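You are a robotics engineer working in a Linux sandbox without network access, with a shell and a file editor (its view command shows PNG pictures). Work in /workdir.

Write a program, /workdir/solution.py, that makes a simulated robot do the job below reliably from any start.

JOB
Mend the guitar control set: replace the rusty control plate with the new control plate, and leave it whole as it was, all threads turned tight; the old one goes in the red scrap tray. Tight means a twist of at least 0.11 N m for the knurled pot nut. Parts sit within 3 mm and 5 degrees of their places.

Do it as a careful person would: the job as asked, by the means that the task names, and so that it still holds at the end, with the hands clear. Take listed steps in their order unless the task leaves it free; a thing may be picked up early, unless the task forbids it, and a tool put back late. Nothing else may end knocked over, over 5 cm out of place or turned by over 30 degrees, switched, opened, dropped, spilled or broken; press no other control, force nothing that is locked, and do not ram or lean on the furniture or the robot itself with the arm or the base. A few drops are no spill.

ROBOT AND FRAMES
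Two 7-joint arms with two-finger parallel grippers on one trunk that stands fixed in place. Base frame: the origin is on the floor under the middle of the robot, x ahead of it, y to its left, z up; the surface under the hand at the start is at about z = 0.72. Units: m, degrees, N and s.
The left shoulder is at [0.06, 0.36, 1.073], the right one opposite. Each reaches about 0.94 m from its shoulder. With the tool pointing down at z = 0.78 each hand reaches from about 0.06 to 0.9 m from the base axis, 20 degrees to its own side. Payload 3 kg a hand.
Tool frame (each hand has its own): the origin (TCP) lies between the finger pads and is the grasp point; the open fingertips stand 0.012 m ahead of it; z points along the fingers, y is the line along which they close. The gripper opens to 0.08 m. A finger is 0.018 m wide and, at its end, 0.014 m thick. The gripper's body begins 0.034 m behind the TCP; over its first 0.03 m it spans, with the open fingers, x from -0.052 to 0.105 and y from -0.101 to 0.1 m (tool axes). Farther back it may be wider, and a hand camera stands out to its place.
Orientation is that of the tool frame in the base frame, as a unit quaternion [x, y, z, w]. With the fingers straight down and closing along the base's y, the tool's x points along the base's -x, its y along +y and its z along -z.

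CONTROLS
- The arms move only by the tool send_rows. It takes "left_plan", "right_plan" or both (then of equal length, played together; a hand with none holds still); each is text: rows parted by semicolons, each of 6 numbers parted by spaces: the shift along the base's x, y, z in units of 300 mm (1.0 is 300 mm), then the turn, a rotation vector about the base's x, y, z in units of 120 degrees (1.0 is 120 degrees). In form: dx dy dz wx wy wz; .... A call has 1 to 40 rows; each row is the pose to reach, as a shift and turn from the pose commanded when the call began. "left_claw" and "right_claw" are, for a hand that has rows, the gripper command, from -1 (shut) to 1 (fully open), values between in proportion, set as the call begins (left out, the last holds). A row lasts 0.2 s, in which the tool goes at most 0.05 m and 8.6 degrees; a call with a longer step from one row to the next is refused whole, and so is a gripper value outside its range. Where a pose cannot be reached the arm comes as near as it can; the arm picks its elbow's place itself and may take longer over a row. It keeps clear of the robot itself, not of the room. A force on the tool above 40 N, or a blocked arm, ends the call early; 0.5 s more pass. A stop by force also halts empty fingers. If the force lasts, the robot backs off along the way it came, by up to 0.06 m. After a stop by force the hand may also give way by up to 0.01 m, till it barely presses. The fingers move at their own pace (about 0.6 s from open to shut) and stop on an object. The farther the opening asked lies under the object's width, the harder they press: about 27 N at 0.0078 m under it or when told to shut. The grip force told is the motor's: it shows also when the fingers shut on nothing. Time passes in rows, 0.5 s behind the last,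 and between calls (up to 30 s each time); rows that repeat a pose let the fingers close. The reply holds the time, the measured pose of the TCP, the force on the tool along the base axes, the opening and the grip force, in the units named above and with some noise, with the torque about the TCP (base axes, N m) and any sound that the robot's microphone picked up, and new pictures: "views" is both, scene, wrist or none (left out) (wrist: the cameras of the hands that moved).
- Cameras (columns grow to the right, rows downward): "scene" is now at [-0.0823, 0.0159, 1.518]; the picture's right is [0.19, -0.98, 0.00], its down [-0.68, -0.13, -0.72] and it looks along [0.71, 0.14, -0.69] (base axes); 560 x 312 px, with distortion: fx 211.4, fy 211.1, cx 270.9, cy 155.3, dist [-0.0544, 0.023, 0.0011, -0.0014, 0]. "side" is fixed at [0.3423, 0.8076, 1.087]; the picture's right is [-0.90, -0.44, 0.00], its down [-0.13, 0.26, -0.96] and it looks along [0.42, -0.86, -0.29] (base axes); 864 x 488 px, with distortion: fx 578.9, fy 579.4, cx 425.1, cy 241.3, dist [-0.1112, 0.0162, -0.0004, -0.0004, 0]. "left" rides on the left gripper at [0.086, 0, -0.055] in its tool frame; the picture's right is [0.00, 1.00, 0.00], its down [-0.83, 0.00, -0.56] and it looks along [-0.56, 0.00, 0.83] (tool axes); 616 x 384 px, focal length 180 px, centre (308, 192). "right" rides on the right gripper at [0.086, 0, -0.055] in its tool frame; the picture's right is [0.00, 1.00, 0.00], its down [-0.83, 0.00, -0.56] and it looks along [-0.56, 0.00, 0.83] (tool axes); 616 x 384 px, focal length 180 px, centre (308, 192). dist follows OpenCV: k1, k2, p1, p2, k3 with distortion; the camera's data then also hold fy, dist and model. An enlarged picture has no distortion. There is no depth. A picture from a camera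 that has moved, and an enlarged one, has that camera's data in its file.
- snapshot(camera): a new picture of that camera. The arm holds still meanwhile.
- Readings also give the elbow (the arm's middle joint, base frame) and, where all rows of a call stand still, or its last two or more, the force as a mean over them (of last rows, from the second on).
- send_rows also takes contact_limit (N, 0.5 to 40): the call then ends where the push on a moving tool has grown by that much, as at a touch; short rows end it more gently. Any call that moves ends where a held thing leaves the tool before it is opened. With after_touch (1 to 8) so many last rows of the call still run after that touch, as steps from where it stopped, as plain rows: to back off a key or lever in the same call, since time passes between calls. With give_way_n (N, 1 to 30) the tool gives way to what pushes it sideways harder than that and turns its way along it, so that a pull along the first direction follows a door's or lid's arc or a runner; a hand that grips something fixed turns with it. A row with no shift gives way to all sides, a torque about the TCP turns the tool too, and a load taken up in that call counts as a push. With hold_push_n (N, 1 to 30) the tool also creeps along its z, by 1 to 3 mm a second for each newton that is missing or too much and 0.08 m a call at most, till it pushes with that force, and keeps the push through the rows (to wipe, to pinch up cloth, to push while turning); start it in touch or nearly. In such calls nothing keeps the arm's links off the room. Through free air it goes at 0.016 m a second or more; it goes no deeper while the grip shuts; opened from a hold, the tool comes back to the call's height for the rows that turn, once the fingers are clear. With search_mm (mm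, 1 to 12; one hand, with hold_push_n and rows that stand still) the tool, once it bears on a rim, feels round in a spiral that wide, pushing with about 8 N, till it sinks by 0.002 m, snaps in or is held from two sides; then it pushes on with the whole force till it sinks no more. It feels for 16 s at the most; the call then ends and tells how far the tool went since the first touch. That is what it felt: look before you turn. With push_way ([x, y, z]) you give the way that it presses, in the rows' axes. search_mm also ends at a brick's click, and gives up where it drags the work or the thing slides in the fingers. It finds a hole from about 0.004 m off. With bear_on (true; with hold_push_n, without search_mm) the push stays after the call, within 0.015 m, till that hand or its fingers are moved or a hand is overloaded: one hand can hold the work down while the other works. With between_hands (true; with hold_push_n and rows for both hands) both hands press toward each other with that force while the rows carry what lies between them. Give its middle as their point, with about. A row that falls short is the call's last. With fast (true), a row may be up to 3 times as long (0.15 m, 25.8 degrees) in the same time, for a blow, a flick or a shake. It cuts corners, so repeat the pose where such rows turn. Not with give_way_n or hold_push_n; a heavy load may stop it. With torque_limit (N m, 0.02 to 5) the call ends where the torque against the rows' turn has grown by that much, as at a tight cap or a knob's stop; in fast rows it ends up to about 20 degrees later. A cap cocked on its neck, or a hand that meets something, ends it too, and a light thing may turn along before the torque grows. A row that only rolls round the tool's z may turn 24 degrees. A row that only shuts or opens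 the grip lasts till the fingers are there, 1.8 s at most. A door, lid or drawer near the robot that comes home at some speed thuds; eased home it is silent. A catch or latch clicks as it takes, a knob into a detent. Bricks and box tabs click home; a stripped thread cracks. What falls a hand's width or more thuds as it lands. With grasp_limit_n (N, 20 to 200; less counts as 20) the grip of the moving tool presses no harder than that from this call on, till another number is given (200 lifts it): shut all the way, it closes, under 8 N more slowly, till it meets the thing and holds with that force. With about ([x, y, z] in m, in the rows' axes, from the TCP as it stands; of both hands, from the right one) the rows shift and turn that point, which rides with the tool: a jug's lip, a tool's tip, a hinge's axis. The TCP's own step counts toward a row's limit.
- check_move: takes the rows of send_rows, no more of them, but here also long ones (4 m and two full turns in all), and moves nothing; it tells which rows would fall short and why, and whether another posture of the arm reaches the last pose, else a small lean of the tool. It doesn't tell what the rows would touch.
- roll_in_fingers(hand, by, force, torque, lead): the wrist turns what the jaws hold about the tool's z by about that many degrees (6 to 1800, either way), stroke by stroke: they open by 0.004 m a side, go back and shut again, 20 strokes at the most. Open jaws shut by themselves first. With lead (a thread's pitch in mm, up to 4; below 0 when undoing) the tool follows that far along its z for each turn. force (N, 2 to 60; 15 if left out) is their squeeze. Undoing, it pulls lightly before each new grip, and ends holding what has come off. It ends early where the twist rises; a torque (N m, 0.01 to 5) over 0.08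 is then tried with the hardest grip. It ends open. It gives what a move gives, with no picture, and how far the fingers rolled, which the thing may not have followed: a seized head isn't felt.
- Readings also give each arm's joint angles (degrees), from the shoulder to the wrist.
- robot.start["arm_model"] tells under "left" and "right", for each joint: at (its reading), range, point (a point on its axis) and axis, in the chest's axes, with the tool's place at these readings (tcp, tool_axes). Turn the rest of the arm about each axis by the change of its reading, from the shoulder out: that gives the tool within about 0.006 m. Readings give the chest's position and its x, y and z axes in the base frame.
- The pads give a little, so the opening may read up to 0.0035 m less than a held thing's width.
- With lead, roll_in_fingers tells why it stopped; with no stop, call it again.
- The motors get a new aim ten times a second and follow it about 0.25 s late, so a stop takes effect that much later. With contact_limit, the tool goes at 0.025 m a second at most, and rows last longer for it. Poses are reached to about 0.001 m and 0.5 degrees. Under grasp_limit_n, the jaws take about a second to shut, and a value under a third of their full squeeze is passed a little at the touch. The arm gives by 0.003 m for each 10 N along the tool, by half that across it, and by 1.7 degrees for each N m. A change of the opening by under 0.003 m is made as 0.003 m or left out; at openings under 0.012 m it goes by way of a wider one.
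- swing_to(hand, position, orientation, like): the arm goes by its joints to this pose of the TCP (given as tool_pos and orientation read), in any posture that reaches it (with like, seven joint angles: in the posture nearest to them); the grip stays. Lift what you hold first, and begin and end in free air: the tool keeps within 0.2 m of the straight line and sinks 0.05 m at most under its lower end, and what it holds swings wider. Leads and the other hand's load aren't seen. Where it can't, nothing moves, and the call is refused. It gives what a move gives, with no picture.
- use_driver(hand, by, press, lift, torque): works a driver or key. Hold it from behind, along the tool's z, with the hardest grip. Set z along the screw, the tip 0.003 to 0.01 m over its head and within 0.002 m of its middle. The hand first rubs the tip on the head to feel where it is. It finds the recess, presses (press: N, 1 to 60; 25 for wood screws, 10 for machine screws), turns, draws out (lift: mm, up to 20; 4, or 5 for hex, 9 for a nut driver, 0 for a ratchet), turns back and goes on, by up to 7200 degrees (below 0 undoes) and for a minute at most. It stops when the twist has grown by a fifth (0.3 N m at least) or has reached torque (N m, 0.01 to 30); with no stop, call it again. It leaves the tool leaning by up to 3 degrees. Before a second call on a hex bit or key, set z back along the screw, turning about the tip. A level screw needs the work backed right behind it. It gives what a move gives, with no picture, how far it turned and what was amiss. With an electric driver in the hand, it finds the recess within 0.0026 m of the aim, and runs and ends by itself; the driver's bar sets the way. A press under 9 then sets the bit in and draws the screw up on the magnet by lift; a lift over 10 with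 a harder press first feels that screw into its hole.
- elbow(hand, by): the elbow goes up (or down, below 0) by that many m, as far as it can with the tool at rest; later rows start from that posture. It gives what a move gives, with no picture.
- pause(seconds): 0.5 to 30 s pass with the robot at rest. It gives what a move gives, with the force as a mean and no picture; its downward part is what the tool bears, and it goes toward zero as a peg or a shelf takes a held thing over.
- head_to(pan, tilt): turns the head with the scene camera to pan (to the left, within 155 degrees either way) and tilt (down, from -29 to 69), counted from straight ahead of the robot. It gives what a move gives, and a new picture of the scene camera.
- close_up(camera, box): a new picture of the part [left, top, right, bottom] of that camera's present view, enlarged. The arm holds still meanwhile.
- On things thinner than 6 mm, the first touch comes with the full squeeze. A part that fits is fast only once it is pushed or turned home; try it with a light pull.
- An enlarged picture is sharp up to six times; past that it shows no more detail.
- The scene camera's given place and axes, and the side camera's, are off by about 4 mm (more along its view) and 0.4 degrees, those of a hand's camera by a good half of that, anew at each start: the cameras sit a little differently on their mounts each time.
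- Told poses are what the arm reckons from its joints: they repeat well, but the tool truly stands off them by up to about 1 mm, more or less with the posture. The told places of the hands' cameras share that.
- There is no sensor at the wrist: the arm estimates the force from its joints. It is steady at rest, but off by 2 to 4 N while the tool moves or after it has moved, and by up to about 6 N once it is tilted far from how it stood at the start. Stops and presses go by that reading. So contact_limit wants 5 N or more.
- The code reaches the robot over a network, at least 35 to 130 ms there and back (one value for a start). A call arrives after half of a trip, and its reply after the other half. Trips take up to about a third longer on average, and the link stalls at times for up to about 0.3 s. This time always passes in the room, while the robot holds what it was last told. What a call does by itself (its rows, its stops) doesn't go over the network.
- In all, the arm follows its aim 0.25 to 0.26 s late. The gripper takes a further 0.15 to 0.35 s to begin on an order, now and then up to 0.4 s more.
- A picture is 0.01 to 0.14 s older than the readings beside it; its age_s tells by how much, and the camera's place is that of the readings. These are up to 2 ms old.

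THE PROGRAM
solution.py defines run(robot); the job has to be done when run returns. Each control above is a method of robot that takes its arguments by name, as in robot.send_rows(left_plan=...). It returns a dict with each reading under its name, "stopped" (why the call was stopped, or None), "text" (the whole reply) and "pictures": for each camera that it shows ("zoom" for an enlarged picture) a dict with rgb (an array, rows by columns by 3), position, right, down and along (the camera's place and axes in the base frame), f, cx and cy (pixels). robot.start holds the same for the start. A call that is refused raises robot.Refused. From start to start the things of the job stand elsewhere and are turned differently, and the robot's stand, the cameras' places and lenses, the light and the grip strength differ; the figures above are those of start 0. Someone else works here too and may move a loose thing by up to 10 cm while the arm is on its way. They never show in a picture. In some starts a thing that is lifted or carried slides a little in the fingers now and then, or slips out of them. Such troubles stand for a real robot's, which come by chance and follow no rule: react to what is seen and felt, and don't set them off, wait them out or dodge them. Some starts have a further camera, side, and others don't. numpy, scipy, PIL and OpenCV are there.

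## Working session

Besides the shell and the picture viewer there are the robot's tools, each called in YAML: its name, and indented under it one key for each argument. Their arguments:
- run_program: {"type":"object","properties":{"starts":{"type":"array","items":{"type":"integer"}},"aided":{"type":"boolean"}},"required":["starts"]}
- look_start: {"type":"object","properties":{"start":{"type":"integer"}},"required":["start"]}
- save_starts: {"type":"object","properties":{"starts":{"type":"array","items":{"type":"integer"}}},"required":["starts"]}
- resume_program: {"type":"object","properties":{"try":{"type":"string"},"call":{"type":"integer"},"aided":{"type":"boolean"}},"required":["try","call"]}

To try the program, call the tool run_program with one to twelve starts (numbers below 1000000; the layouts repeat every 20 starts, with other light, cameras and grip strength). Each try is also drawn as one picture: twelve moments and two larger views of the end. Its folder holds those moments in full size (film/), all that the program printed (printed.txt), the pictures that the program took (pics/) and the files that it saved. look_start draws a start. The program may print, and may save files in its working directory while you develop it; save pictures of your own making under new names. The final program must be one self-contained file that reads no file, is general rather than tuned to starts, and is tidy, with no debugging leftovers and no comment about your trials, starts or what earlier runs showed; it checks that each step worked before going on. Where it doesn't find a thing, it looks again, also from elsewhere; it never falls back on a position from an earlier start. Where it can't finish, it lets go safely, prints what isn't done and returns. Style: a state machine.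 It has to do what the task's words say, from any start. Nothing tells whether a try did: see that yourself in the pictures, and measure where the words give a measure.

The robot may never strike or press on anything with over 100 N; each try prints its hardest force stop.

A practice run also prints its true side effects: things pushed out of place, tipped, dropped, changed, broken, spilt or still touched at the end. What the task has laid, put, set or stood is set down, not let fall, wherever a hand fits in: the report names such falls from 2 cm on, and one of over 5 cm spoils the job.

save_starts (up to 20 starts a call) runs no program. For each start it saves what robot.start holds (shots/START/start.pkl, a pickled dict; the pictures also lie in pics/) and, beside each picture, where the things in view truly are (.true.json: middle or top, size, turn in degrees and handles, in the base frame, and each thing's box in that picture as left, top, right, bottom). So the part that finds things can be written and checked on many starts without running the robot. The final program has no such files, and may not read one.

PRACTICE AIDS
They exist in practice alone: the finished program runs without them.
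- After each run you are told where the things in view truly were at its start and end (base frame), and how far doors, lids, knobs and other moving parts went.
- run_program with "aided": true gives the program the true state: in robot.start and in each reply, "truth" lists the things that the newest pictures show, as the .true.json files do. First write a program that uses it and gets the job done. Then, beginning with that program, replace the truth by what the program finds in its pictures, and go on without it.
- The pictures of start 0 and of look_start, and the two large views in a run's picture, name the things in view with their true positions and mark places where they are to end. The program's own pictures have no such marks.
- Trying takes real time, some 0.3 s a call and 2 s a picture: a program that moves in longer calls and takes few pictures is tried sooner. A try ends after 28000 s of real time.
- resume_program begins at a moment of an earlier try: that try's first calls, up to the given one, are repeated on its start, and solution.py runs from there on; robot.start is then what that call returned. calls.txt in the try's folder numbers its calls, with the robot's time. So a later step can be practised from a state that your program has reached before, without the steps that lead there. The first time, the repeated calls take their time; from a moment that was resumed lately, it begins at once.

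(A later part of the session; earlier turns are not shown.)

```bash
cd /workdir/dev; cat build.sh; wc -l src/*; cat src/a_head.py src/b_vision.py
```

```text
#!/bin/bash
cd /workdir/dev/src
B="a_head.py b_vision.py c_arm.py d_bench.py e_job.py"
if [ "$1" = final ]; then cat $B > /workdir/solution.py
else cat $B z_hooks.py "$@" > /workdir/solution.py; fi
python3 -m py_compile /workdir/solution.py && wc -l /workdir/solution.py; rm -rf /workdir/__pycache__
python3 -m pyflakes /workdir/solution.py 2>/dev/null | head
    179 src/a_head.py
    253 src/b_vision.py
    159 src/c_arm.py
    216 src/d_bench.py
    599 src/e_job.py
      0 src/old
     12 src/x1.py
      9 src/x2.py
     26 src/x3.py
     16 src/x4.py
     32 src/x5.py
     95 src/z_hooks.py
   1596 total
"""Replace the rusty plate of a guitar control set.

A state machine pulls the two knobs, undoes the two nuts, lays the old plate in the scrap tray, fits the new plate,
tightens the nuts and pushes the knobs home. Things are found by fitting their outlines to the hand cameras' pictures.

Lengths are in metres and angles in degrees. A pose is (x, y, z, roll, pitch, yaw) in the base frame. A hand's heading
is the level direction in which its camera looks; the fingers close across it.
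"""
from collections import Counter, namedtuple
from contextlib import suppress
from enum import Enum

import cv2
import numpy as np
from scipy.spatial.transform import Rotation, Slerp

MM = 0.001
UP = np.array([0.0, 0.0, 1.0])
TABLE_Z = 0.72
BOARD_Z = TABLE_Z + 9 * MM
CLEAR_Z = BOARD_Z + 0.097
CELL = 2 * MM
FREE_BEHIND, PLATE_LANE = 0.135, 0.11

FINGERS_DOWN = Rotation.from_quat([0, 1, 0, 0])
CAMERA_PLACE = np.array([0.086, 0.0, -0.055])
CAMERA_AXES = np.array([[0, 1, 0], [-0.8268, 0, -0.5625], [-0.5625, 0, 0.8268]])
CAMERA_FOCAL, CAMERA_HALF = 180.0, np.array([308, 192])
FINGERTIP, PLAY = 12.5 * MM, 10 * MM
WRIST_BACK, WRIST_REACH = 0.21, 0.79
LEAN_BACK, LEAN_AHEAD = -20, 38

POTS = (58 * MM, 4 * MM)
PLATE_SEAT, NUT_SEAT, THREAD_TOP, KNOB_SEAT, SHAFT_TOP = 41 * MM, 43 * MM, 48 * MM, 51 * MM, 64 * MM
BASE_TOP, KNOB_RADIUS, KNOB_HEIGHT, TRAY_FLOOR = 10.55 * MM, 9.7 * MM, 19.8 * MM, 4 * MM
LEAD = 0.8 * MM / 360
STROKE, THREAD_STROKES = 270.0, 8
NUT_SQUEEZE, KNOB_PUSH = 36, 26


# ---------------------------------------------------------------- geometry

def wrap(angle, period=360.0):
    return (angle + period / 2) % period - period / 2


def direction(angle):
    return np.array([np.cos(np.radians(angle)), np.sin(np.radians(angle)), 0.0])


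def bearing(vector):
    return float(np.degrees(np.arctan2(vector[1], vector[0])))


def apart(a, b):
    """Level distance between two points."""
    return float(np.hypot(a[0] - b[0], a[1] - b[1]))


def yawed(angle):
    return Rotation.from_euler("z", angle, degrees=True)


def turn_of(pose):
    return Rotation.from_euler("xyz", pose[3:], degrees=True)


def pose_of(position, turn):
    return np.r_[position, turn.as_euler("xyz", degrees=True)]


def tilt(pose):
    return float(np.degrees(np.arccos(np.clip(turn_of(pose).apply(UP)[2], -1, 1))))


def level_pose(position, yaw=0.0):
    return np.r_[position[:3], 0.0, 0.0, yaw]


def hand_pose(position, heading, lean=0.0):
    """Fingers down; a lean tips the wrist toward the heading."""
    return pose_of(position, yawed(heading) * FINGERS_DOWN * Rotation.from_euler("y", lean, degrees=True))


def raised(pose, height):
    return pose + [0, 0, height, 0, 0, 0]


def compose(outer, inner):
    return pose_of(point_on(outer, *inner[:3]), turn_of(outer) * turn_of(inner))


def inverse(pose):
    back = turn_of(pose).inv()
    return pose_of(-back.apply(pose[:3]), back)


def point_on(pose, along=0.0, across=0.0, height=0.0):
    return pose[:3] + turn_of(pose).apply([along, across, height])


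# ---------------------------------------------------------------- shapes
# A shape is a list of (kind, vertices), nearest the camera first. A "solid" shows its silhouette and hides what
# follows, a "cover" only hides, and a "loop" is a closed edge. The builders take millimetres.

def ring(radius, z, along=0.0, corners=32):
    angles = np.linspace(0, 2 * np.pi, corners, endpoint=False)
    return np.c_[along + radius * np.cos(angles), radius * np.sin(angles), np.full(corners, z)] * MM


def lathe(*profile):
    return np.vstack([ring(radius, z) for radius, z in profile])


def rectangle(length, width, z, along=0.0):
    return np.array([[along + x * length / 2, y * width / 2, z] for x, y in ((1, 1), (-1, 1), (-1, -1), (1, -1))]) * MM


def block(length, width, bottom, top, bevel=0.0):
    return np.vstack([rectangle(length, width, bottom), rectangle(length, width, top - bevel),
                      rectangle(length - 2 * bevel, width - 2 * bevel, top)])


def hull(points):
    return points[cv2.convexHull(points[:, :2].astype(np.float32), returnPoints=False)[:, 0]]


def shifted(shape, along=0.0, height=0.0):
    return [(kind, vertices + [along, 0, height]) for kind, vertices in shape]


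def placed(shape, pose):
    turn = turn_of(pose).as_matrix()
    return [(kind, vertices @ turn.T + pose[:3]) for kind, vertices in shape]


def fingers(opening):
    """What the gripper hides, in the tool frame."""
    half = opening / MM / 2
    sections = ((-0.5, 15, 9.7, 12.5), (-0.5, 15, 9.7, -8), (3, 28, 12, -30), (0, 30, 12, -46))
    covers = [np.array([[x * depth, side * (half + y), z] for inner, outer, depth, z in pair
                        for x in (-1, 1) for y in (inner, outer)]) * MM
              for side in (-1, 1) for pair in zip(sections, sections[1:])]
    return [("cover", vertices) for vertices in covers + [block(50, 200, -50, -38)]]


def gripper_points(opening):
    """Points all through the fingers, the gripper's body and the wrist, in the tool frame."""
    half = opening / MM / 2
    boxes = (np.mgrid[-9:9:4j, half:half + 14:3j, -8:10:3j], np.mgrid[-12:12:4j, half:half + 28:5j, -34:-20:2j],
             np.mgrid[-52:105:24j, 0:101:15j, -64:-34:4j], np.mgrid[-55:55:14j, 0:55:7j, -200:-64:14j])
    points = np.vstack([box.reshape(3, -1).T for box in boxes]) * MM
    return np.vstack([points, points * [1, -1, 1]])


PLATE_RIM = hull(np.vstack([ring(18.8, 2, 62.05, 48), ring(12.8, 2, -68.1, 48)]))
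PLATE_CUTS = [ring(5.05, 2, 58), ring(5.05, 2, 4), rectangle(27.9, 5, 2, -48.2)]
PLATE = [("loop", cut) for cut in PLATE_CUTS] + [("solid", np.vstack([PLATE_RIM, PLATE_RIM - 2 * MM * UP]))]
KNOB = [("solid", lathe((9.7, 0), (9.7, 11.8), (9.0, 15.2), (7.1, 17.9), (4.9, 19.3), (2.6, 19.8)))]
NUT = [("loop", ring(5.2, 6)), ("loop", ring(7.8, 6)), ("solid", lathe((7.8, 0), (7.8, 6)))]
SHAFT = [("loop", ring(2.15, 64)), ("solid", lathe((3, 50), (3, 63.2), (2.15, 64)))]
BUSH = [("solid", lathe((4.75, 43), (4.75, 50)))]
STAND = [("cover", block(170, 32, 9, 41)), ("solid", block(189.3, 78.9, 0, 10.55, 0.4))]
TRAY = [("loop", rectangle(194, 94, 21)), ("solid", block(199.4, 99.4, 0, 20.6))]
TRAY_WALLS = [("cover", block(*size, 0, 21) + way * MM * np.array(place))
              for size, place in (((200, 3), (0, 48.5, 0)), ((3, 100), (98.5, 0, 0))) for way in (-1, 1)]
LEVER = [("cover", block(28, 6, 41, 62) - [48.2 * MM, 0, 0])]
BOARD = [("cover", block(210, 580, -9, 0) + [10 * MM, 0, 0])]
RIBS = [("cover", block(8, 24, -9, 0) + [along * MM, 0, 0]) for along in (-65, 65)]

# What a search looks for: level outlines, and weights on log red, green and blue that tell the thing from the bench.
Look = namedtuple("Look", "outlines tint cell yaw_period")
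HOLDER_LOOK = Look([rectangle(190, 80, 9), PLATE_RIM + PLATE_SEAT * UP], (-1, 0, 0.3), 2.5 * MM, 360)
TRAY_LOOK = Look([rectangle(198, 98, 20)], (1, -1, 0), 2.5 * MM, 180)
NEW_LOOK = Look([PLATE_RIM], (-1, 0, 1), 2 * MM, 360)
RUSTY_LOOK = Look([PLATE_RIM], (1, -1.4, 0), 2 * MM, 360)
KNOB_LOOK = Look([ring(11, 10)], (-0.5, 0, 0), 1.5 * MM, 1)
NUT_LOOK = Look([ring(7.8, 5), ring(5.2, 6)], (0, 0, -1), 0.7 * MM, 1)


# ---------------------------------------------------------------- vision

class View:
    """A hand camera's picture with the pose of the hand that took it."""

    def __init__(self, picture, hand, opening, mount):
        self.image = cv2.GaussianBlur(np.asarray(picture["rgb"], np.float32)[..., :3], (0, 0), 0.8)
        self.focal, self.centre = picture["f"], np.array([picture["cx"], picture["cy"]]) - 0.5
        self.hand = hand
        self.set_mount(mount)
        self.open_sight = np.ones(self.image.shape[:2], np.uint8)
        self.block_out(fingers(opening), hand)

    def block_out(self, shape, pose):
        for _, vertices in placed(shape, pose):
            hide(self.open_sight, self.project(vertices))

    def set_mount(self, mount):
        """The mount is the camera's shift and rotation vector from its nominal place, in the tool frame."""
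        self.eye = point_on(self.hand, *(CAMERA_PLACE + mount[:3]))
        self.axes = CAMERA_AXES @ (turn_of(self.hand) * Rotation.from_rotvec(mount[3:], degrees=True)).as_matrix().T

    def project(self, points):
        seen = (points - self.eye) @ self.axes.T
        return self.focal * seen[..., :2] / np.maximum(seen[..., 2:], 1e-3) + self.centre

    def same_sight(self, pose, z):
        """The pose, shifted along its line of sight to the height z."""
        return np.r_[self.eye + (pose[:3] - self.eye) * (z - self.eye[2]) / (pose[2] - self.eye[2]), pose[3:]]

    def colours(self, pixels):
        pixels = pixels.astype(np.float32)
        return cv2.remap(self.image, pixels[..., 0], pixels[..., 1], cv2.INTER_LINEAR, borderMode=cv2.BORDER_REPLICATE)

    def shows(self, pixels, sight=None):
        sight = self.open_sight if sight is None else sight
        inner = np.clip(pixels, 3, np.array(sight.shape[::-1]) - 4)
        index = inner.round().astype(int)
        return (inner == pixels).all(-1) & (sight[index[..., 1], index[..., 0]] > 0)

    def overhead(self, grid, z):
        """The picture laid on the level plane at z, and where it is valid."""
        pixels = self.project(np.dstack([grid, np.full(grid.shape[:2], z)]))
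        valid = cv2.erode(self.shows(pixels).astype(np.uint8), np.ones((3, 3), np.uint8))
        return self.colours(pixels), valid.astype(np.float32)


def hide(sight, pixels):
    outline = cv2.convexHull(np.clip(pixels, -5000, 5000).round().astype(np.int32))
    cv2.fillConvexPoly(sight, outline, 0)
    cv2.polylines(sight, [outline], True, 0, 4)


def stations(line, spacing):
    """Even steps along a line: their segments, shares of those, and normals."""
    steps = np.diff(line, axis=0)
    lengths = np.linalg.norm(steps, axis=1) + 1e-9
    run = np.r_[0, np.cumsum(lengths)]
    marks = np.arange(min(spacing, run[-1]) / 2, min(run[-1], 2000 * spacing), spacing)
    segment = np.clip(np.searchsorted(run, marks) - 1, 0, len(steps) - 1)
    normals = steps[segment][:, ::-1] * [1, -1] / lengths[segment, None]
    return segment, ((marks - run[segment]) / lengths[segment])[:, None], normals


def visible_edges(view, shape, pose):
    """Points on the edges that the view should show, in the shape's frame, and their normals in the picture."""
    sight, points, normals = view.open_sight.copy(), [], []
    for (kind, own), (_, vertices) in zip(shape, placed(shape, pose)):
        pixels = view.project(vertices)
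        order = np.arange(len(own))
        if kind != "loop":
            order = cv2.convexHull(pixels.astype(np.float32), returnPoints=False)[:, 0]
        if kind != "cover":
            order = np.r_[order, order[0]]
            segment, share, across = stations(pixels[order], 4.0)
            spots = own[order[segment]] * (1 - share) + own[order[segment + 1]] * share
            shown = view.shows(view.project(pose[:3] + turn_of(pose).apply(spots)), sight)
            points.append(spots[shown])
            normals.append(across[shown])
        if kind != "loop":
            hide(sight, pixels)
    return np.vstack(points), np.vstack(normals)


def nearest_edges(view, pixels, normals, reach):
    """How far along each normal the picture has an edge, and how clear that edge is."""
    if not len(pixels):
        return np.zeros(0), np.zeros(0)
    offsets = np.arange(-reach - 1.5, reach + 1.6, 0.5)
    colours = view.colours(pixels[:, None] + normals[:, None] * offsets[None, :, None])
    slope = np.linalg.norm(colours[:, 4:] - colours[:, :-4], axis=2)
    contrast = slope / (np.linalg.norm(colours[:, 2:-2], axis=2) + 60)
    before, here, after, offsets = slope[:, :-2], slope[:, 1:-1], slope[:, 2:], offsets[3:-3]
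    merit = np.minimum(contrast[:, 1:-1], 0.25) ** 0.7 * (here >= before) * (here > after)
    best = np.arange(len(pixels)), (merit * np.exp(-(offsets / reach) ** 2)).argmax(1)
    fine = 0.25 * (before - after)[best] / np.minimum((before - 2 * here + after)[best], -1e-6)
    found = merit[best] > 0
    return found * (offsets[best[1]] + fine), found * np.clip(contrast[:, 1:-1][best] / 0.12, 0, 1)


def fit(views, shape, pose, spread, reaches=(12, 8, 6, 4, 3, 2, 2), mount=None):
    """Moves a pose, within its spread, till the shape's edges lie on the pictures' edges.

    Returns the pose and the share of the edges that the pictures confirm. A mount that is given is fitted too,
    in place.
    """
    first = np.r_[pose, [] if mount is None else mount]
    spread = np.r_[spread, [] if mount is None else [3 * MM] * 3 + [0.4] * 3]
    state, free = first.copy(), np.flatnonzero(spread)

    def pixels_at(values, edges):
        for view in views if mount is not None else ():
            view.set_mount(values[6:])
        turn = turn_of(values[:6]).as_matrix()
        return [view.project(points @ turn.T + values[:3]) for view, (points, _) in zip(views, edges)]

    for reach in reaches:
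        edges = [visible_edges(view, shape, state[:6]) for view in views]
        normals = np.vstack([across for _, across in edges])
        if len(normals) < 15:
            return np.array(pose, float), 0.0
        pixels = pixels_at(state, edges)
        misses, clarity = np.hstack([nearest_edges(view, spots, across, reach)
                                     for view, spots, (_, across) in zip(views, pixels, edges)])
        nudged = [np.vstack(pixels_at(state + nudge, edges)) for nudge in 1e-3 * np.diag(spread)[free]]
        slopes = np.array([((spots - np.vstack(pixels)) * normals).sum(1) / 1e-3 for spots in nudged]).T
        step, strayed = np.zeros(len(free)), (state - first)[free] / spread[free]
        for softness in (reach / 2, reach / 3, reach / 4, reach / 4):
            weights = clarity / (1 + ((misses - slopes @ step) / max(softness, 0.6)) ** 2) ** 2 / 4
            step = np.linalg.solve(slopes.T @ (slopes * weights[:, None]) + np.eye(len(free)),
                                   slopes.T @ (weights * misses) - strayed)
        state[free] += step * spread[free]
        pixels_at(state, edges)
    if mount is not None:
        mount[:] = state[6:]
    return state[:6], float(np.mean(clarity * (abs(misses - slopes @ step) < 1.2)))


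def best_fit(views, shape, guesses, spread):
    """The best fit from several guesses; the first one stands unless another is clearly better."""
    results = [fit(views, shape, guess, spread) for guess in guesses]
    best = max(results, key=lambda result: result[1])
    return best if best[1] > results[0][1] + 0.03 else results[0]


def level_grid(centre, radius, cell):
    steps = np.arange(-radius, radius + cell / 2, cell)
    return np.dstack(np.meshgrid(centre[0] + steps, centre[1] + steps))


def level_maps(views, grid, z):
    """The views' mean log colours on a level plane, their edges (strength and doubled direction), and what they show."""
    logs, edges, count = 0.0, 0.0, 0.0
    for view in views:
        colours, valid = view.overhead(grid, z)
        colours, valid = np.log(colours + 20), valid[..., None]
        down, across = np.gradient(colours, axis=(0, 1))
        xx, yy, xy = (across ** 2).sum(2), (down ** 2).sum(2), (across * down).sum(2)
        edges = edges + np.dstack([xx - yy, 2 * xy]) / (xx + yy + 0.008)[..., None] * valid
        logs, count = logs + colours * valid, count + valid
    share = 1 / np.maximum(count, 1)
    return logs * share, cv2.GaussianBlur(edges * share, (0, 0), 1.0), np.minimum(count[..., 0], 1)


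def stencils(outline, yaw, cell):
    """The edges of an outline that is turned by yaw, the area within it and a band round it."""
    size = int(np.linalg.norm(outline[:, :2], axis=1).max() / cell) + 6
    line = yawed(yaw).apply(np.vstack([outline, outline[0]]))[:, :2] / cell + size
    segment, share, normals = stations(line, 0.5)
    column, row = (line[segment] * (1 - share) + line[segment + 1] * share).round().astype(int).T
    edges = np.zeros((2 * size + 1, 2 * size + 1, 2), np.float32)
    np.add.at(edges, (row, column), np.c_[normals[:, 0] ** 2 - normals[:, 1] ** 2, 2 * normals.prod(1)])
    area = cv2.fillConvexPoly(np.zeros(edges.shape[:2], np.float32), line.round().astype(np.int32), 1.0)
    band = cv2.dilate(area, np.ones((9, 9), np.uint8)) - cv2.dilate(area, np.ones((3, 3), np.uint8))
    return edges / len(segment), area / area.sum(), band / band.sum()


def overlap(field, stencil):
    return cv2.filter2D(field.astype(np.float32), -1, stencil, borderType=cv2.BORDER_CONSTANT)


def candidates(views, look, centre, radius, count=3):
    """The likeliest level poses, at the centre's height, of a thing with that look, each with its merit."""
    grid = level_grid(centre, radius, look.cell)
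    maps = [level_maps(views, grid, centre[2] + outline[0, 2]) for outline in look.outlines]
    logs, _, shown = maps[0]
    tint = logs @ look.tint
    tint = (tint - np.median(tint[shown > 0])) * shown if shown.any() else shown
    merit, best_yaw = np.full(shown.shape, -1.0), np.zeros(shown.shape)
    for yaw in range(0, look.yaw_period, 5):
        edges, areas, bands = zip(*(stencils(outline, yaw, look.cell) for outline in look.outlines))
        match = sum(overlap(field[..., k], stencil[..., k])
                    for (_, field, _), stencil in zip(maps, edges) for k in (0, 1)) / len(maps)
        match += 0.4 * np.tanh(overlap(tint, areas[0] - bands[0]) / 0.5)
        best_yaw[match > merit] = wrap(yaw)
        merit = np.maximum(merit, match)
    found = []
    for _ in range(count):
        index = np.unravel_index(merit.argmax(), merit.shape)
        found.append((level_pose(np.r_[grid[index], centre[2]], best_yaw[index]), float(merit[index])))
        merit[np.linalg.norm(grid - grid[index], axis=2) < 14 * look.cell] = -1.0
    return found



def edge_distances(view):
    """For each of twelve directions, how far every pixel is from an edge that faces that way."""
    logs = 100 * np.log(view.image + 20)
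    across, down = (cv2.Sobel(logs, cv2.CV_32F, *order) for order in ((1, 0), (0, 1)))
    edges = (cv2.Canny(across.astype(np.int16), down.astype(np.int16), 25, 50, L2gradient=True) > 0) & (view.open_sight > 0)
    doubled = np.arctan2(2 * (across * down).sum(2), (across ** 2 - down ** 2).sum(2))
    blanks = [~edges | (np.cos(doubled - way * np.pi / 6) < 0.82) for way in range(12)]
    return np.array([cv2.distanceTransform(blank.astype(np.uint8), cv2.DIST_L2, 3) for blank in blanks])


def fallen_plate_poses(views, last, scatter, ground):
    """Likely poses of a plate that lies anyhow near its last pose, above the heights that ground() gives.

    Random poses climb toward the pictures' edges, and the best ones are kept.
    """
    spots, ahead = [], []
    for outline, spacing in [(PLATE_RIM, 11.4 * MM)] + [(cut, 10 * MM) for cut in PLATE_CUTS]:
        line = np.vstack([outline, outline[0]])
        segment, share, normals = stations(line[:, :2], spacing)
        spots.append(line[segment] * (1 - share) + line[segment + 1] * share)
        ahead.append(spots[-1] + MM * np.cross(UP, np.c_[normals, np.zeros(len(normals))]))
    spots, ahead, maps = np.vstack(spots), np.vstack(ahead), [edge_distances(view) for view in views]
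    weights, on_rim = np.where(abs(spots[:, 0]) > 66 * MM, 3, 1), (abs(spots[:, 1]) > 6 * MM)

    def score(poses, reach):
        turns = Rotation.from_euler("xyz", poses[:, 3:], degrees=True).as_matrix().transpose(0, 2, 1)
        points = poses[:, None, :3] + spots @ turns
        total = -1.0 * len(views) * (ground(points) > points[..., 2] + reach / 2 * MM) @ on_rim
        for view, distances in zip(views, maps):
            pixels = view.project(points)
            along = view.project(poses[:, None, :3] + ahead @ turns) - pixels
            way = np.round(np.arctan2(along[..., 0], -along[..., 1]) * 12 / np.pi).astype(int) % 12
            index = np.clip(pixels, 0, np.array(distances.shape[:0:-1]) - 1).round().astype(int)
            total += np.maximum(1 - distances[way, index[..., 1], index[..., 0]] / reach, 0) @ weights
        return total

    random = np.random.default_rng(0)
    poses = random.normal([*last[:2], 0, 0, 0, last[5]], [scatter, scatter, 0, 32, 8, scatter / MM], (50000, 6))
    poses[:, 2] = random.uniform(TABLE_Z, BOARD_Z + SHAFT_TOP + 5 * MM, len(poses))
    for reach, keep in ((12, 600), (9, 300), (7, 150), (5, 80), (4, 40)):
        poses = poses[np.argsort(-score(poses, reach))[:keep]]
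        for _ in range(3):
            steps = random.normal(0, np.array([4 * MM] * 3 + [14, 4, 4]) * (reach - 2) / 10, (12, keep, 6))
            trials = np.concatenate([[poses], poses + steps])
            trials[..., 3] = np.clip(trials[..., 3], -90, 90)
            poses = trials[score(trials.reshape(-1, 6), reach).reshape(-1, keep).argmax(0), np.arange(keep)]
    return poses[np.argsort(-score(poses, 3))]wc: src/old: Is a directory
```

```bash
cd /workdir/dev; cat src/c_arm.py src/d_bench.py
```

```text
# ---------------------------------------------------------------- motion

class Setback(Exception):
    """A step went wrong; another attempt may mend it."""


class Arm:
    """One arm with its gripper and camera. Moves are planned from the measured pose."""

    def __init__(self, robot, name):
        self.robot, self.name = robot, name
        self.side = 1 if name == "left" else -1
        self.shoulder = np.array([0.06, 0.36 * self.side, 1.073])
        self.mount, self.calibrated, self.snaps = np.zeros(6), False, 0
        self.pose = self.opening = self.squeeze = self.load = None
        self.read(robot.start)

    def read(self, reply):
        self.pose = pose_of(reply[f"{self.name}_tool_pos"], Rotation.from_quat(reply[f"{self.name}_orientation"]))
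        self.opening, self.squeeze = reply[f"{self.name}_width"], reply[f"{self.name}_grip_force"]
        self.load = -reply[f"{self.name}_force"][2]
        self.snaps += "snap" in reply["text"]
        return reply

    @property
    def gripping(self):
        return self.squeeze > 5 and self.opening > 1.2 * MM

    def neutral(self, position):
        """The heading that puts the last joint in the middle of its range."""
        return bearing(position[:3] - self.shoulder) - 54 * self.side

    def heading(self, pose):
        return self.neutral(pose) + wrap(bearing(turn_of(pose).apply([-1, 0, 0])) - self.neutral(pose))

    def stretch(self, pose):
        return apart(point_on(pose, height=-WRIST_BACK), self.shoulder)

    def effort(self, pose):
        """How awkward a pose is for the arm; infinite out of its reach."""
        stretch, swing = self.stretch(pose), abs(self.heading(pose) - self.neutral(pose))
        return 10 * stretch + swing / 50 if stretch < WRIST_REACH and swing < 155 else np.inf

    def drawn_in(self, pose):
        """The pose, shifted toward the shoulder as far as is needed to reach it."""
        excess = max(self.stretch(pose) - WRIST_REACH + 0.01, 0)
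        return pose + np.r_[excess * direction(bearing(self.shoulder - pose[:3])), 0, 0, 0]

    def play(self, rows, opening=None, **limits):
        """Runs rows of shifts and rotation vectors; tells whether the call was stopped."""
        scaled = np.asarray(rows, float) / ([0.3] * 3 + [120] * 3)
        order = {f"{self.name}_plan": "; ".join(" ".join(f"{value:.6f}" for value in row) for row in scaled)}
        if opening is not None:
            order[f"{self.name}_claw"] = float(np.clip(opening / 0.04 - 1, -1, 1))
        return bool(self.read(self.robot.send_rows(**order, **limits))["stopped"])

    def rest(self, opening=None, **limits):
        self.play([np.zeros(6)], opening, **limits)

    def move(self, goal, pace=0.04, **options):
        """Goes straight to a pose through free air, turning the way that the last joint allows."""
        first, last = self.heading(self.pose), self.heading(goal)
        ends = yawed(-first) * turn_of(self.pose), yawed(-last) * turn_of(goal)
        tilts = Slerp([0, 1], Rotation.from_quat([end.as_quat() for end in ends]))
        angle = abs(last - first) + np.degrees((ends[1] * ends[0].inv()).magnitude())
        shift = goal[:3] - self.pose[:3]
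        count = int(np.ceil(max(np.linalg.norm(shift) / pace, angle / 8, 1)))
        shares = np.arange(1, min(count, 21) + 1) / count
        turns = [yawed(first + share * (last - first)) * tilts(share) * turn_of(self.pose).inv() for share in shares]
        rows = [np.r_[share * shift, turn.as_rotvec(degrees=True)] for share, turn in zip(shares, turns)]
        intended = self.pose[:3] + rows[-1][:3]
        if self.play(rows + rows[-1:] * 2, **options):
            raise Setback(f"the {self.name} hand was stopped on its way")
        if np.linalg.norm(self.pose[:3] - intended) > 6 * MM:
            raise Setback(f"the {self.name} hand fell short of its aim")
        if count > len(rows):
            self.move(goal, pace, **options)

    def settle(self, goal, tolerance=0.5 * MM):
        for _ in range(2):
            if np.linalg.norm(goal[:3] - self.pose[:3]) > tolerance:
                self.move(goal)

    def travel(self, goal):
        """Goes to a pose by way of a height that clears the work."""
        pace = 0.025 if self.gripping else 0.04
        turn = np.degrees((turn_of(goal) * turn_of(self.pose).inv()).magnitude())
        if apart(goal, self.pose) > 8 * MM or turn > 5:
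            self.rise_to(CLEAR_Z)
            self.move(raised(goal, max(CLEAR_Z - goal[2], 0)), pace)
        if np.linalg.norm(goal[:3] - self.pose[:3]) > 2 * MM:
            self.move(goal, pace, contact_limit=12)

    def rise_to(self, z):
        if self.pose[2] < z - 2 * MM:
            self.move(raised(self.pose, z - self.pose[2]), 0.02)

    def lift(self, height, pace=4 * MM, **limits):
        """Shifts up, or down if the height is negative; tells whether the call was stopped."""
        count = int(np.ceil(abs(height) / pace))
        return self.play(np.outer(np.arange(1, count + 1) / count, [0, 0, height, 0, 0, 0]), **limits)

    def hoist(self, height, pace=4 * MM):
        """Lifts what the fingers hold; tells whether it came free, and puts it back if it did not."""
        before = self.pose[2]
        self.lift(height, pace, contact_limit=20)
        if self.gripping and self.load > 7:
            self.lift(before - self.pose[2], contact_limit=20)
            return False
        return True

    def feel(self, depth, force=5):
        """Creeps down; tells whether it touched something."""
        return self.lift(-depth, 1 * MM, contact_limit=force)

    def descend(self, goal):
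        """Goes down to a pose below, where nothing should be met."""
        self.settle(raised(goal, self.pose[2] - goal[2]))
        self.move(goal, 5 * MM, contact_limit=9)

    def roll(self, angle, rise=0.0):
        """Turns about the upright fingers."""
        count = max(int(np.ceil(abs(angle) / 23)), 1)
        if self.play(np.outer(np.arange(1, count + 1) / count, [0, 0, rise, 0, 0, angle])):
            raise Setback(f"the {self.name} hand was stopped as it turned")

    def slips_round(self):
        """Turns clockwise in short steps; tells whether the fingers ride over the corners of what they hold."""
        openings = []
        for step in range(14):
            self.roll(-10)
            openings.append(self.opening)
            if step > 4 and np.ptp(openings) > 0.65 * MM and openings[-1] - openings[-2] > 0.2 * MM:
                return True
        return False

    def yields_to_pull(self):
        """Pulls lightly at what the fingers hold; tells whether it comes along."""
        before = self.pose[2]
        self.lift(2 * MM)
        if self.pose[2] - before > 1.2 * MM:
            return True
        self.lift(-2 * MM)
        return False

    def look(self, target, zoom):
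        """An enlarged picture round a point."""
        seen = CAMERA_AXES @ (compose(inverse(self.pose), level_pose(target))[:3] - CAMERA_PLACE)
        half = CAMERA_HALF / zoom
        middle = np.clip(CAMERA_HALF + CAMERA_FOCAL * seen[:2] / max(seen[2], 0.01), half, 2 * CAMERA_HALF - half)
        box = [int(round(value)) for value in np.r_[middle - half, middle + half]]
        picture = self.robot.close_up(camera=self.name, box=box)["pictures"]["zoom"]
        return View(picture, self.pose, self.opening, self.mount)

    def withdraw(self):
        self.rise_to(CLEAR_Z + 0.05)
        self.move(hand_pose([0.42, 0.45 * self.side, 1.0], 0), opening=0.08)


# ---------------------------------------------------------------- the things

State = Enum("State", "SURVEY FIND PULL_KNOB UNDO_NUT PICK_UP PARK DRAG_PLATE SCRAP_PLATE FIT_PLATE START_NUT "
                      "TIGHTEN_NUT FIT_KNOB PRESS_KNOB INSPECT RECOVER GIVE_UP END")
Status = Enum("Status", "FAST SEATED HELD LOOSE SCRAPPED")


class Thing:
    """Something on the bench. Its pose is that of the middle of its underside.

    The pictures have to confirm least_share of its edges where it is expected, and sure_share where it is sought.
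    """
    zoom, least_share, sure_share = 1.5, 0.35, 0.45
    spread = search_spread = (4 * MM, 4 * MM, 0, 0, 0, 3)
    levels = (BOARD_Z, TABLE_Z)
    fitted = False

    def __init__(self, name, look):
        self.name, self.look = name, look
        self.pose, self.lost = None, False

    @property
    def bulk(self):
        """The shape that the hand has to keep clear of."""
        return self.shape

    def postures(self, pose):
        """The ways in which it may lie where a search puts it."""
        return [pose + [0, 0, 0, 0, 0, way] for way in (0, 180)]


class Tray(Thing):
    shape, bulk, zoom = TRAY, TRAY_WALLS, 1.4


class Holder(Thing):
    zoom, least_share, sure_share = 2, 0.6, 0.62

    def __init__(self, knobs, nuts, plates):
        super().__init__("holder", HOLDER_LOOK)
        self.pots, self.plates = list(zip(knobs, nuts)), plates

    @property
    def shape(self):
        shape = []
        for knob, nut in self.pots:
            shape += placed(KNOB, knob.seat) if knob.fitted else shifted(SHAFT, knob.seat[0])
            shape += placed(NUT, nut.seat) if nut.fitted else shifted(BUSH, nut.seat[0])
        for plate in self.plates:
            shape += placed(PLATE, plate.seat) if plate.fitted else []
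        return shape + STAND

    @property
    def bulk(self):
        return self.shape + LEVER

    @property
    def facing(self):
        """The heading square to the holder that looks away from the robot."""
        return wrap(self.pose[5] + 90, 180)

    def depth(self, places):
        """How far places lie behind the holder."""
        return (places[..., :2] - self.pose[:2]) @ direction(self.facing)[:2]


class Part(Thing):
    """A thing that has a seat on the holder. One that is askew is to be put down and taken anew."""
    levels = (BOARD_Z, TABLE_Z, BOARD_Z + TRAY_FLOOR, BOARD_Z + BASE_TOP, BOARD_Z + NUT_SEAT)
    zoom, least_share, sure_share, lean_limit = 2.5, 0.42, 0.62, 3

    def __init__(self, name, look, seat, status=Status.FAST):
        super().__init__(name, look)
        self.seat, self.status = level_pose(seat), status
        self.in_hand, self.askew = None, False

    @property
    def fitted(self):
        return self.status in (Status.FAST, Status.SEATED)

    @property
    def lean(self):
        """The lean of the hand that keeps the held part upright."""
        up = turn_of(self.in_hand).apply(UP)
        return float(np.degrees(np.arctan2(up[0], -up[2])))

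    def fills(self, opening):
        """Whether fingers that are shut to this opening can be holding the part."""
        return abs(opening - self.width) < 2.5 * MM

    def postures(self, pose):
        return [pose]

    def grips(self, pose, heading):
        """Poses of the hand that take the part at that pose, each with its drawback."""
        return [(abs(turn) / 10 + 2 * abs(lean) + 4 * abs(shift),
                 hand_pose(pose[:3] + self.handle + shift * MM * direction(heading + turn), heading + turn, lean))
                for turn in range(-165, 181, 15) for lean in (0, -10, -20, 10, 20, 30) for shift in (0, -5, 5)]


class Knob(Part):
    shape, width, handle, perches = KNOB, 18.5 * MM, 14 * MM * UP, (0.5 * MM,)
    search_spread = spread = (4 * MM, 4 * MM, 0, 0, 0, 15)
    take_off, put_on, fasten = State.PULL_KNOB, State.FIT_KNOB, State.PRESS_KNOB

    def postures(self, pose):
        middle = pose[:3] + KNOB_RADIUS * UP
        return [pose] + [np.r_[middle - KNOB_HEIGHT / 2 * direction(yaw - 90), 90, 0, yaw] for yaw in range(0, 360, 30)]

    def grips(self, pose, heading):
        if tilt(pose) < 45:
            return super().grips(pose, heading)
        place, dome = point_on(pose, height=8 * MM) + 6 * MM * UP, bearing(turn_of(pose).apply(UP))
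        return [(0, hand_pose(place, dome, LEAN_AHEAD)), (0, hand_pose(place, dome + 180, LEAN_BACK))]


class Nut(Part):
    shape, width, handle, perches = NUT, 14.4 * MM, 13.2 * MM * UP, (THREAD_TOP - NUT_SEAT, 7 * MM)
    take_off, put_on, fasten = State.UNDO_NUT, State.START_NUT, State.TIGHTEN_NUT


class Plate(Part):
    shape, width, handle, perches = PLATE, 32.9 * MM, np.array([POTS[1], 0, 7.6 * MM]), (0, 4 * MM, 9 * MM)
    zoom, least_share, lean_limit = 1.5, 0.5, 25
    search_spread = (4 * MM, 4 * MM, 4 * MM, 3, 3, 3)
    take_off, put_on = State.PICK_UP, State.FIT_PLATE
    postures = Thing.postures

    @property
    def rolled(self):
        return abs(self.pose[3]) > 6

    def grips(self, pose, heading):
        unrolled = pose * [1, 1, 1, 0, 1, 1]
        return [(abs(lean), compose(unrolled, hand_pose(self.handle, way, lean)))
                for way in (0, 180) for lean in range(-16, 17, 2)]

    def touches(self):
        """Poses of the hand that have the shut fingertips on the plate's face, each with its drawback."""
        return [(abs(lean) + abs(along) / 2 + 2 * abs(across),
                 hand_pose(point_on(self.pose, along * MM, across * MM, 2 * MM) + FINGERTIP * UP, self.pose[5] + way, lean))
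                for along in (0, -25, 25, 50) for across in (0, -8, 8) for way in range(0, 360, 45) for lean in (0, -15, 15, 30)]


class Bench:
    """What is known of the things, the board that they stand on and the rack on which the new plate lay."""

    def __init__(self):
        pots = list(zip(("outer", "middle"), POTS))
        self.knobs = [Knob(f"{name} knob", KNOB_LOOK, [along, 0, KNOB_SEAT]) for name, along in pots]
        self.nuts = [Nut(f"{name} nut", NUT_LOOK, [along, 0, NUT_SEAT]) for name, along in pots]
        self.old = Plate("rusty plate", RUSTY_LOOK, [0, 0, PLATE_SEAT])
        self.new = Plate("new plate", NEW_LOOK, [0, 0, PLATE_SEAT], Status.LOOSE)
        self.holder = Holder(self.knobs, self.nuts, [self.old, self.new])
        self.tray = Tray("scrap tray", TRAY_LOOK)
        self.parts = self.knobs + self.nuts + [self.old, self.new]
        self.things = [self.holder, self.tray] + self.parts
        self.board = self.rack = None

    @property
    def held(self):
        return next((part for part in self.parts if part.status is Status.HELD), None)

    def seat(self, part):
        return compose(self.holder.pose, part.seat)

    def where(self, thing):
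        return self.seat(thing) if thing.fitted else thing.pose

    def goals(self, part):
        """The poses at which the part may end."""
        if part is self.old:
            return [compose(self.tray.pose, level_pose(TRAY_FLOOR * UP, way)) for way in (0, 180)]
        return [self.seat(part) + [0, 0, 0, 0, 0, way] for way in ((0,) if part is self.new else (0, 120, 240))]

    def others(self, thing):
        """The other things that stand in known places."""
        return [other for other in self.things
                if other not in (thing, self.held) and not other.lost and self.where(other) is not None]

    def lies_on(self, part, thing, half_length, half_width):
        if part.status is not Status.LOOSE:
            return False
        place = compose(inverse(thing.pose), part.pose)
        return abs(place[0]) < half_length and abs(place[1]) < half_width

    def undone(self):
        return ([] if self.old.status is Status.SCRAPPED else [self.old]) + [
            part for part in [self.new] + self.nuts + self.knobs if part.status is not Status.FAST]


class Relief:
    """The height of what stands round a part at some pose, bare and with a margin at its sides."""

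    def __init__(self, bench, part, pose):
        self.corner = pose[:2] - 0.32
        self.floor = placed(part.shape, pose)[-1][1][:, 2].min() + 2.5 * MM
        self.bare = np.full((640, 640), TABLE_Z, np.float32)
        bodies = placed(BOARD, bench.board) + placed(RIBS, bench.rack)
        bodies += [body for other in bench.others(part) for body in placed(other.bulk, bench.where(other))]
        for _, vertices in sorted(bodies, key=lambda body: body[1][:, 2].max()):
            outline = cv2.convexHull(((vertices[:, :2] - self.corner) / MM).round().astype(np.int32))
            cv2.fillConvexPoly(self.bare, outline, float(vertices[:, 2].max()))
        self.padded = cv2.dilate(self.bare, cv2.getStructuringElement(cv2.MORPH_ELLIPSE, (9, 9)))

    def heights(self, points, padded=False):
        index = np.clip(((points[..., :2] - self.corner) / MM).round().astype(int), 0, len(self.bare) - 1)
        return (self.padded if padded else self.bare)[index[..., 1], index[..., 0]]

    def clashes(self, points, pose):
        """How badly a body at that pose runs into things: a point inside them counts 1, a point near them less."""
        points = pose[:3] + turn_of(pose).apply(points)
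        z = np.maximum(points[:, 2], self.floor)
        return np.sum(self.heights(points) > z) + np.sum(self.heights(points, padded=True) > z) / 20
```

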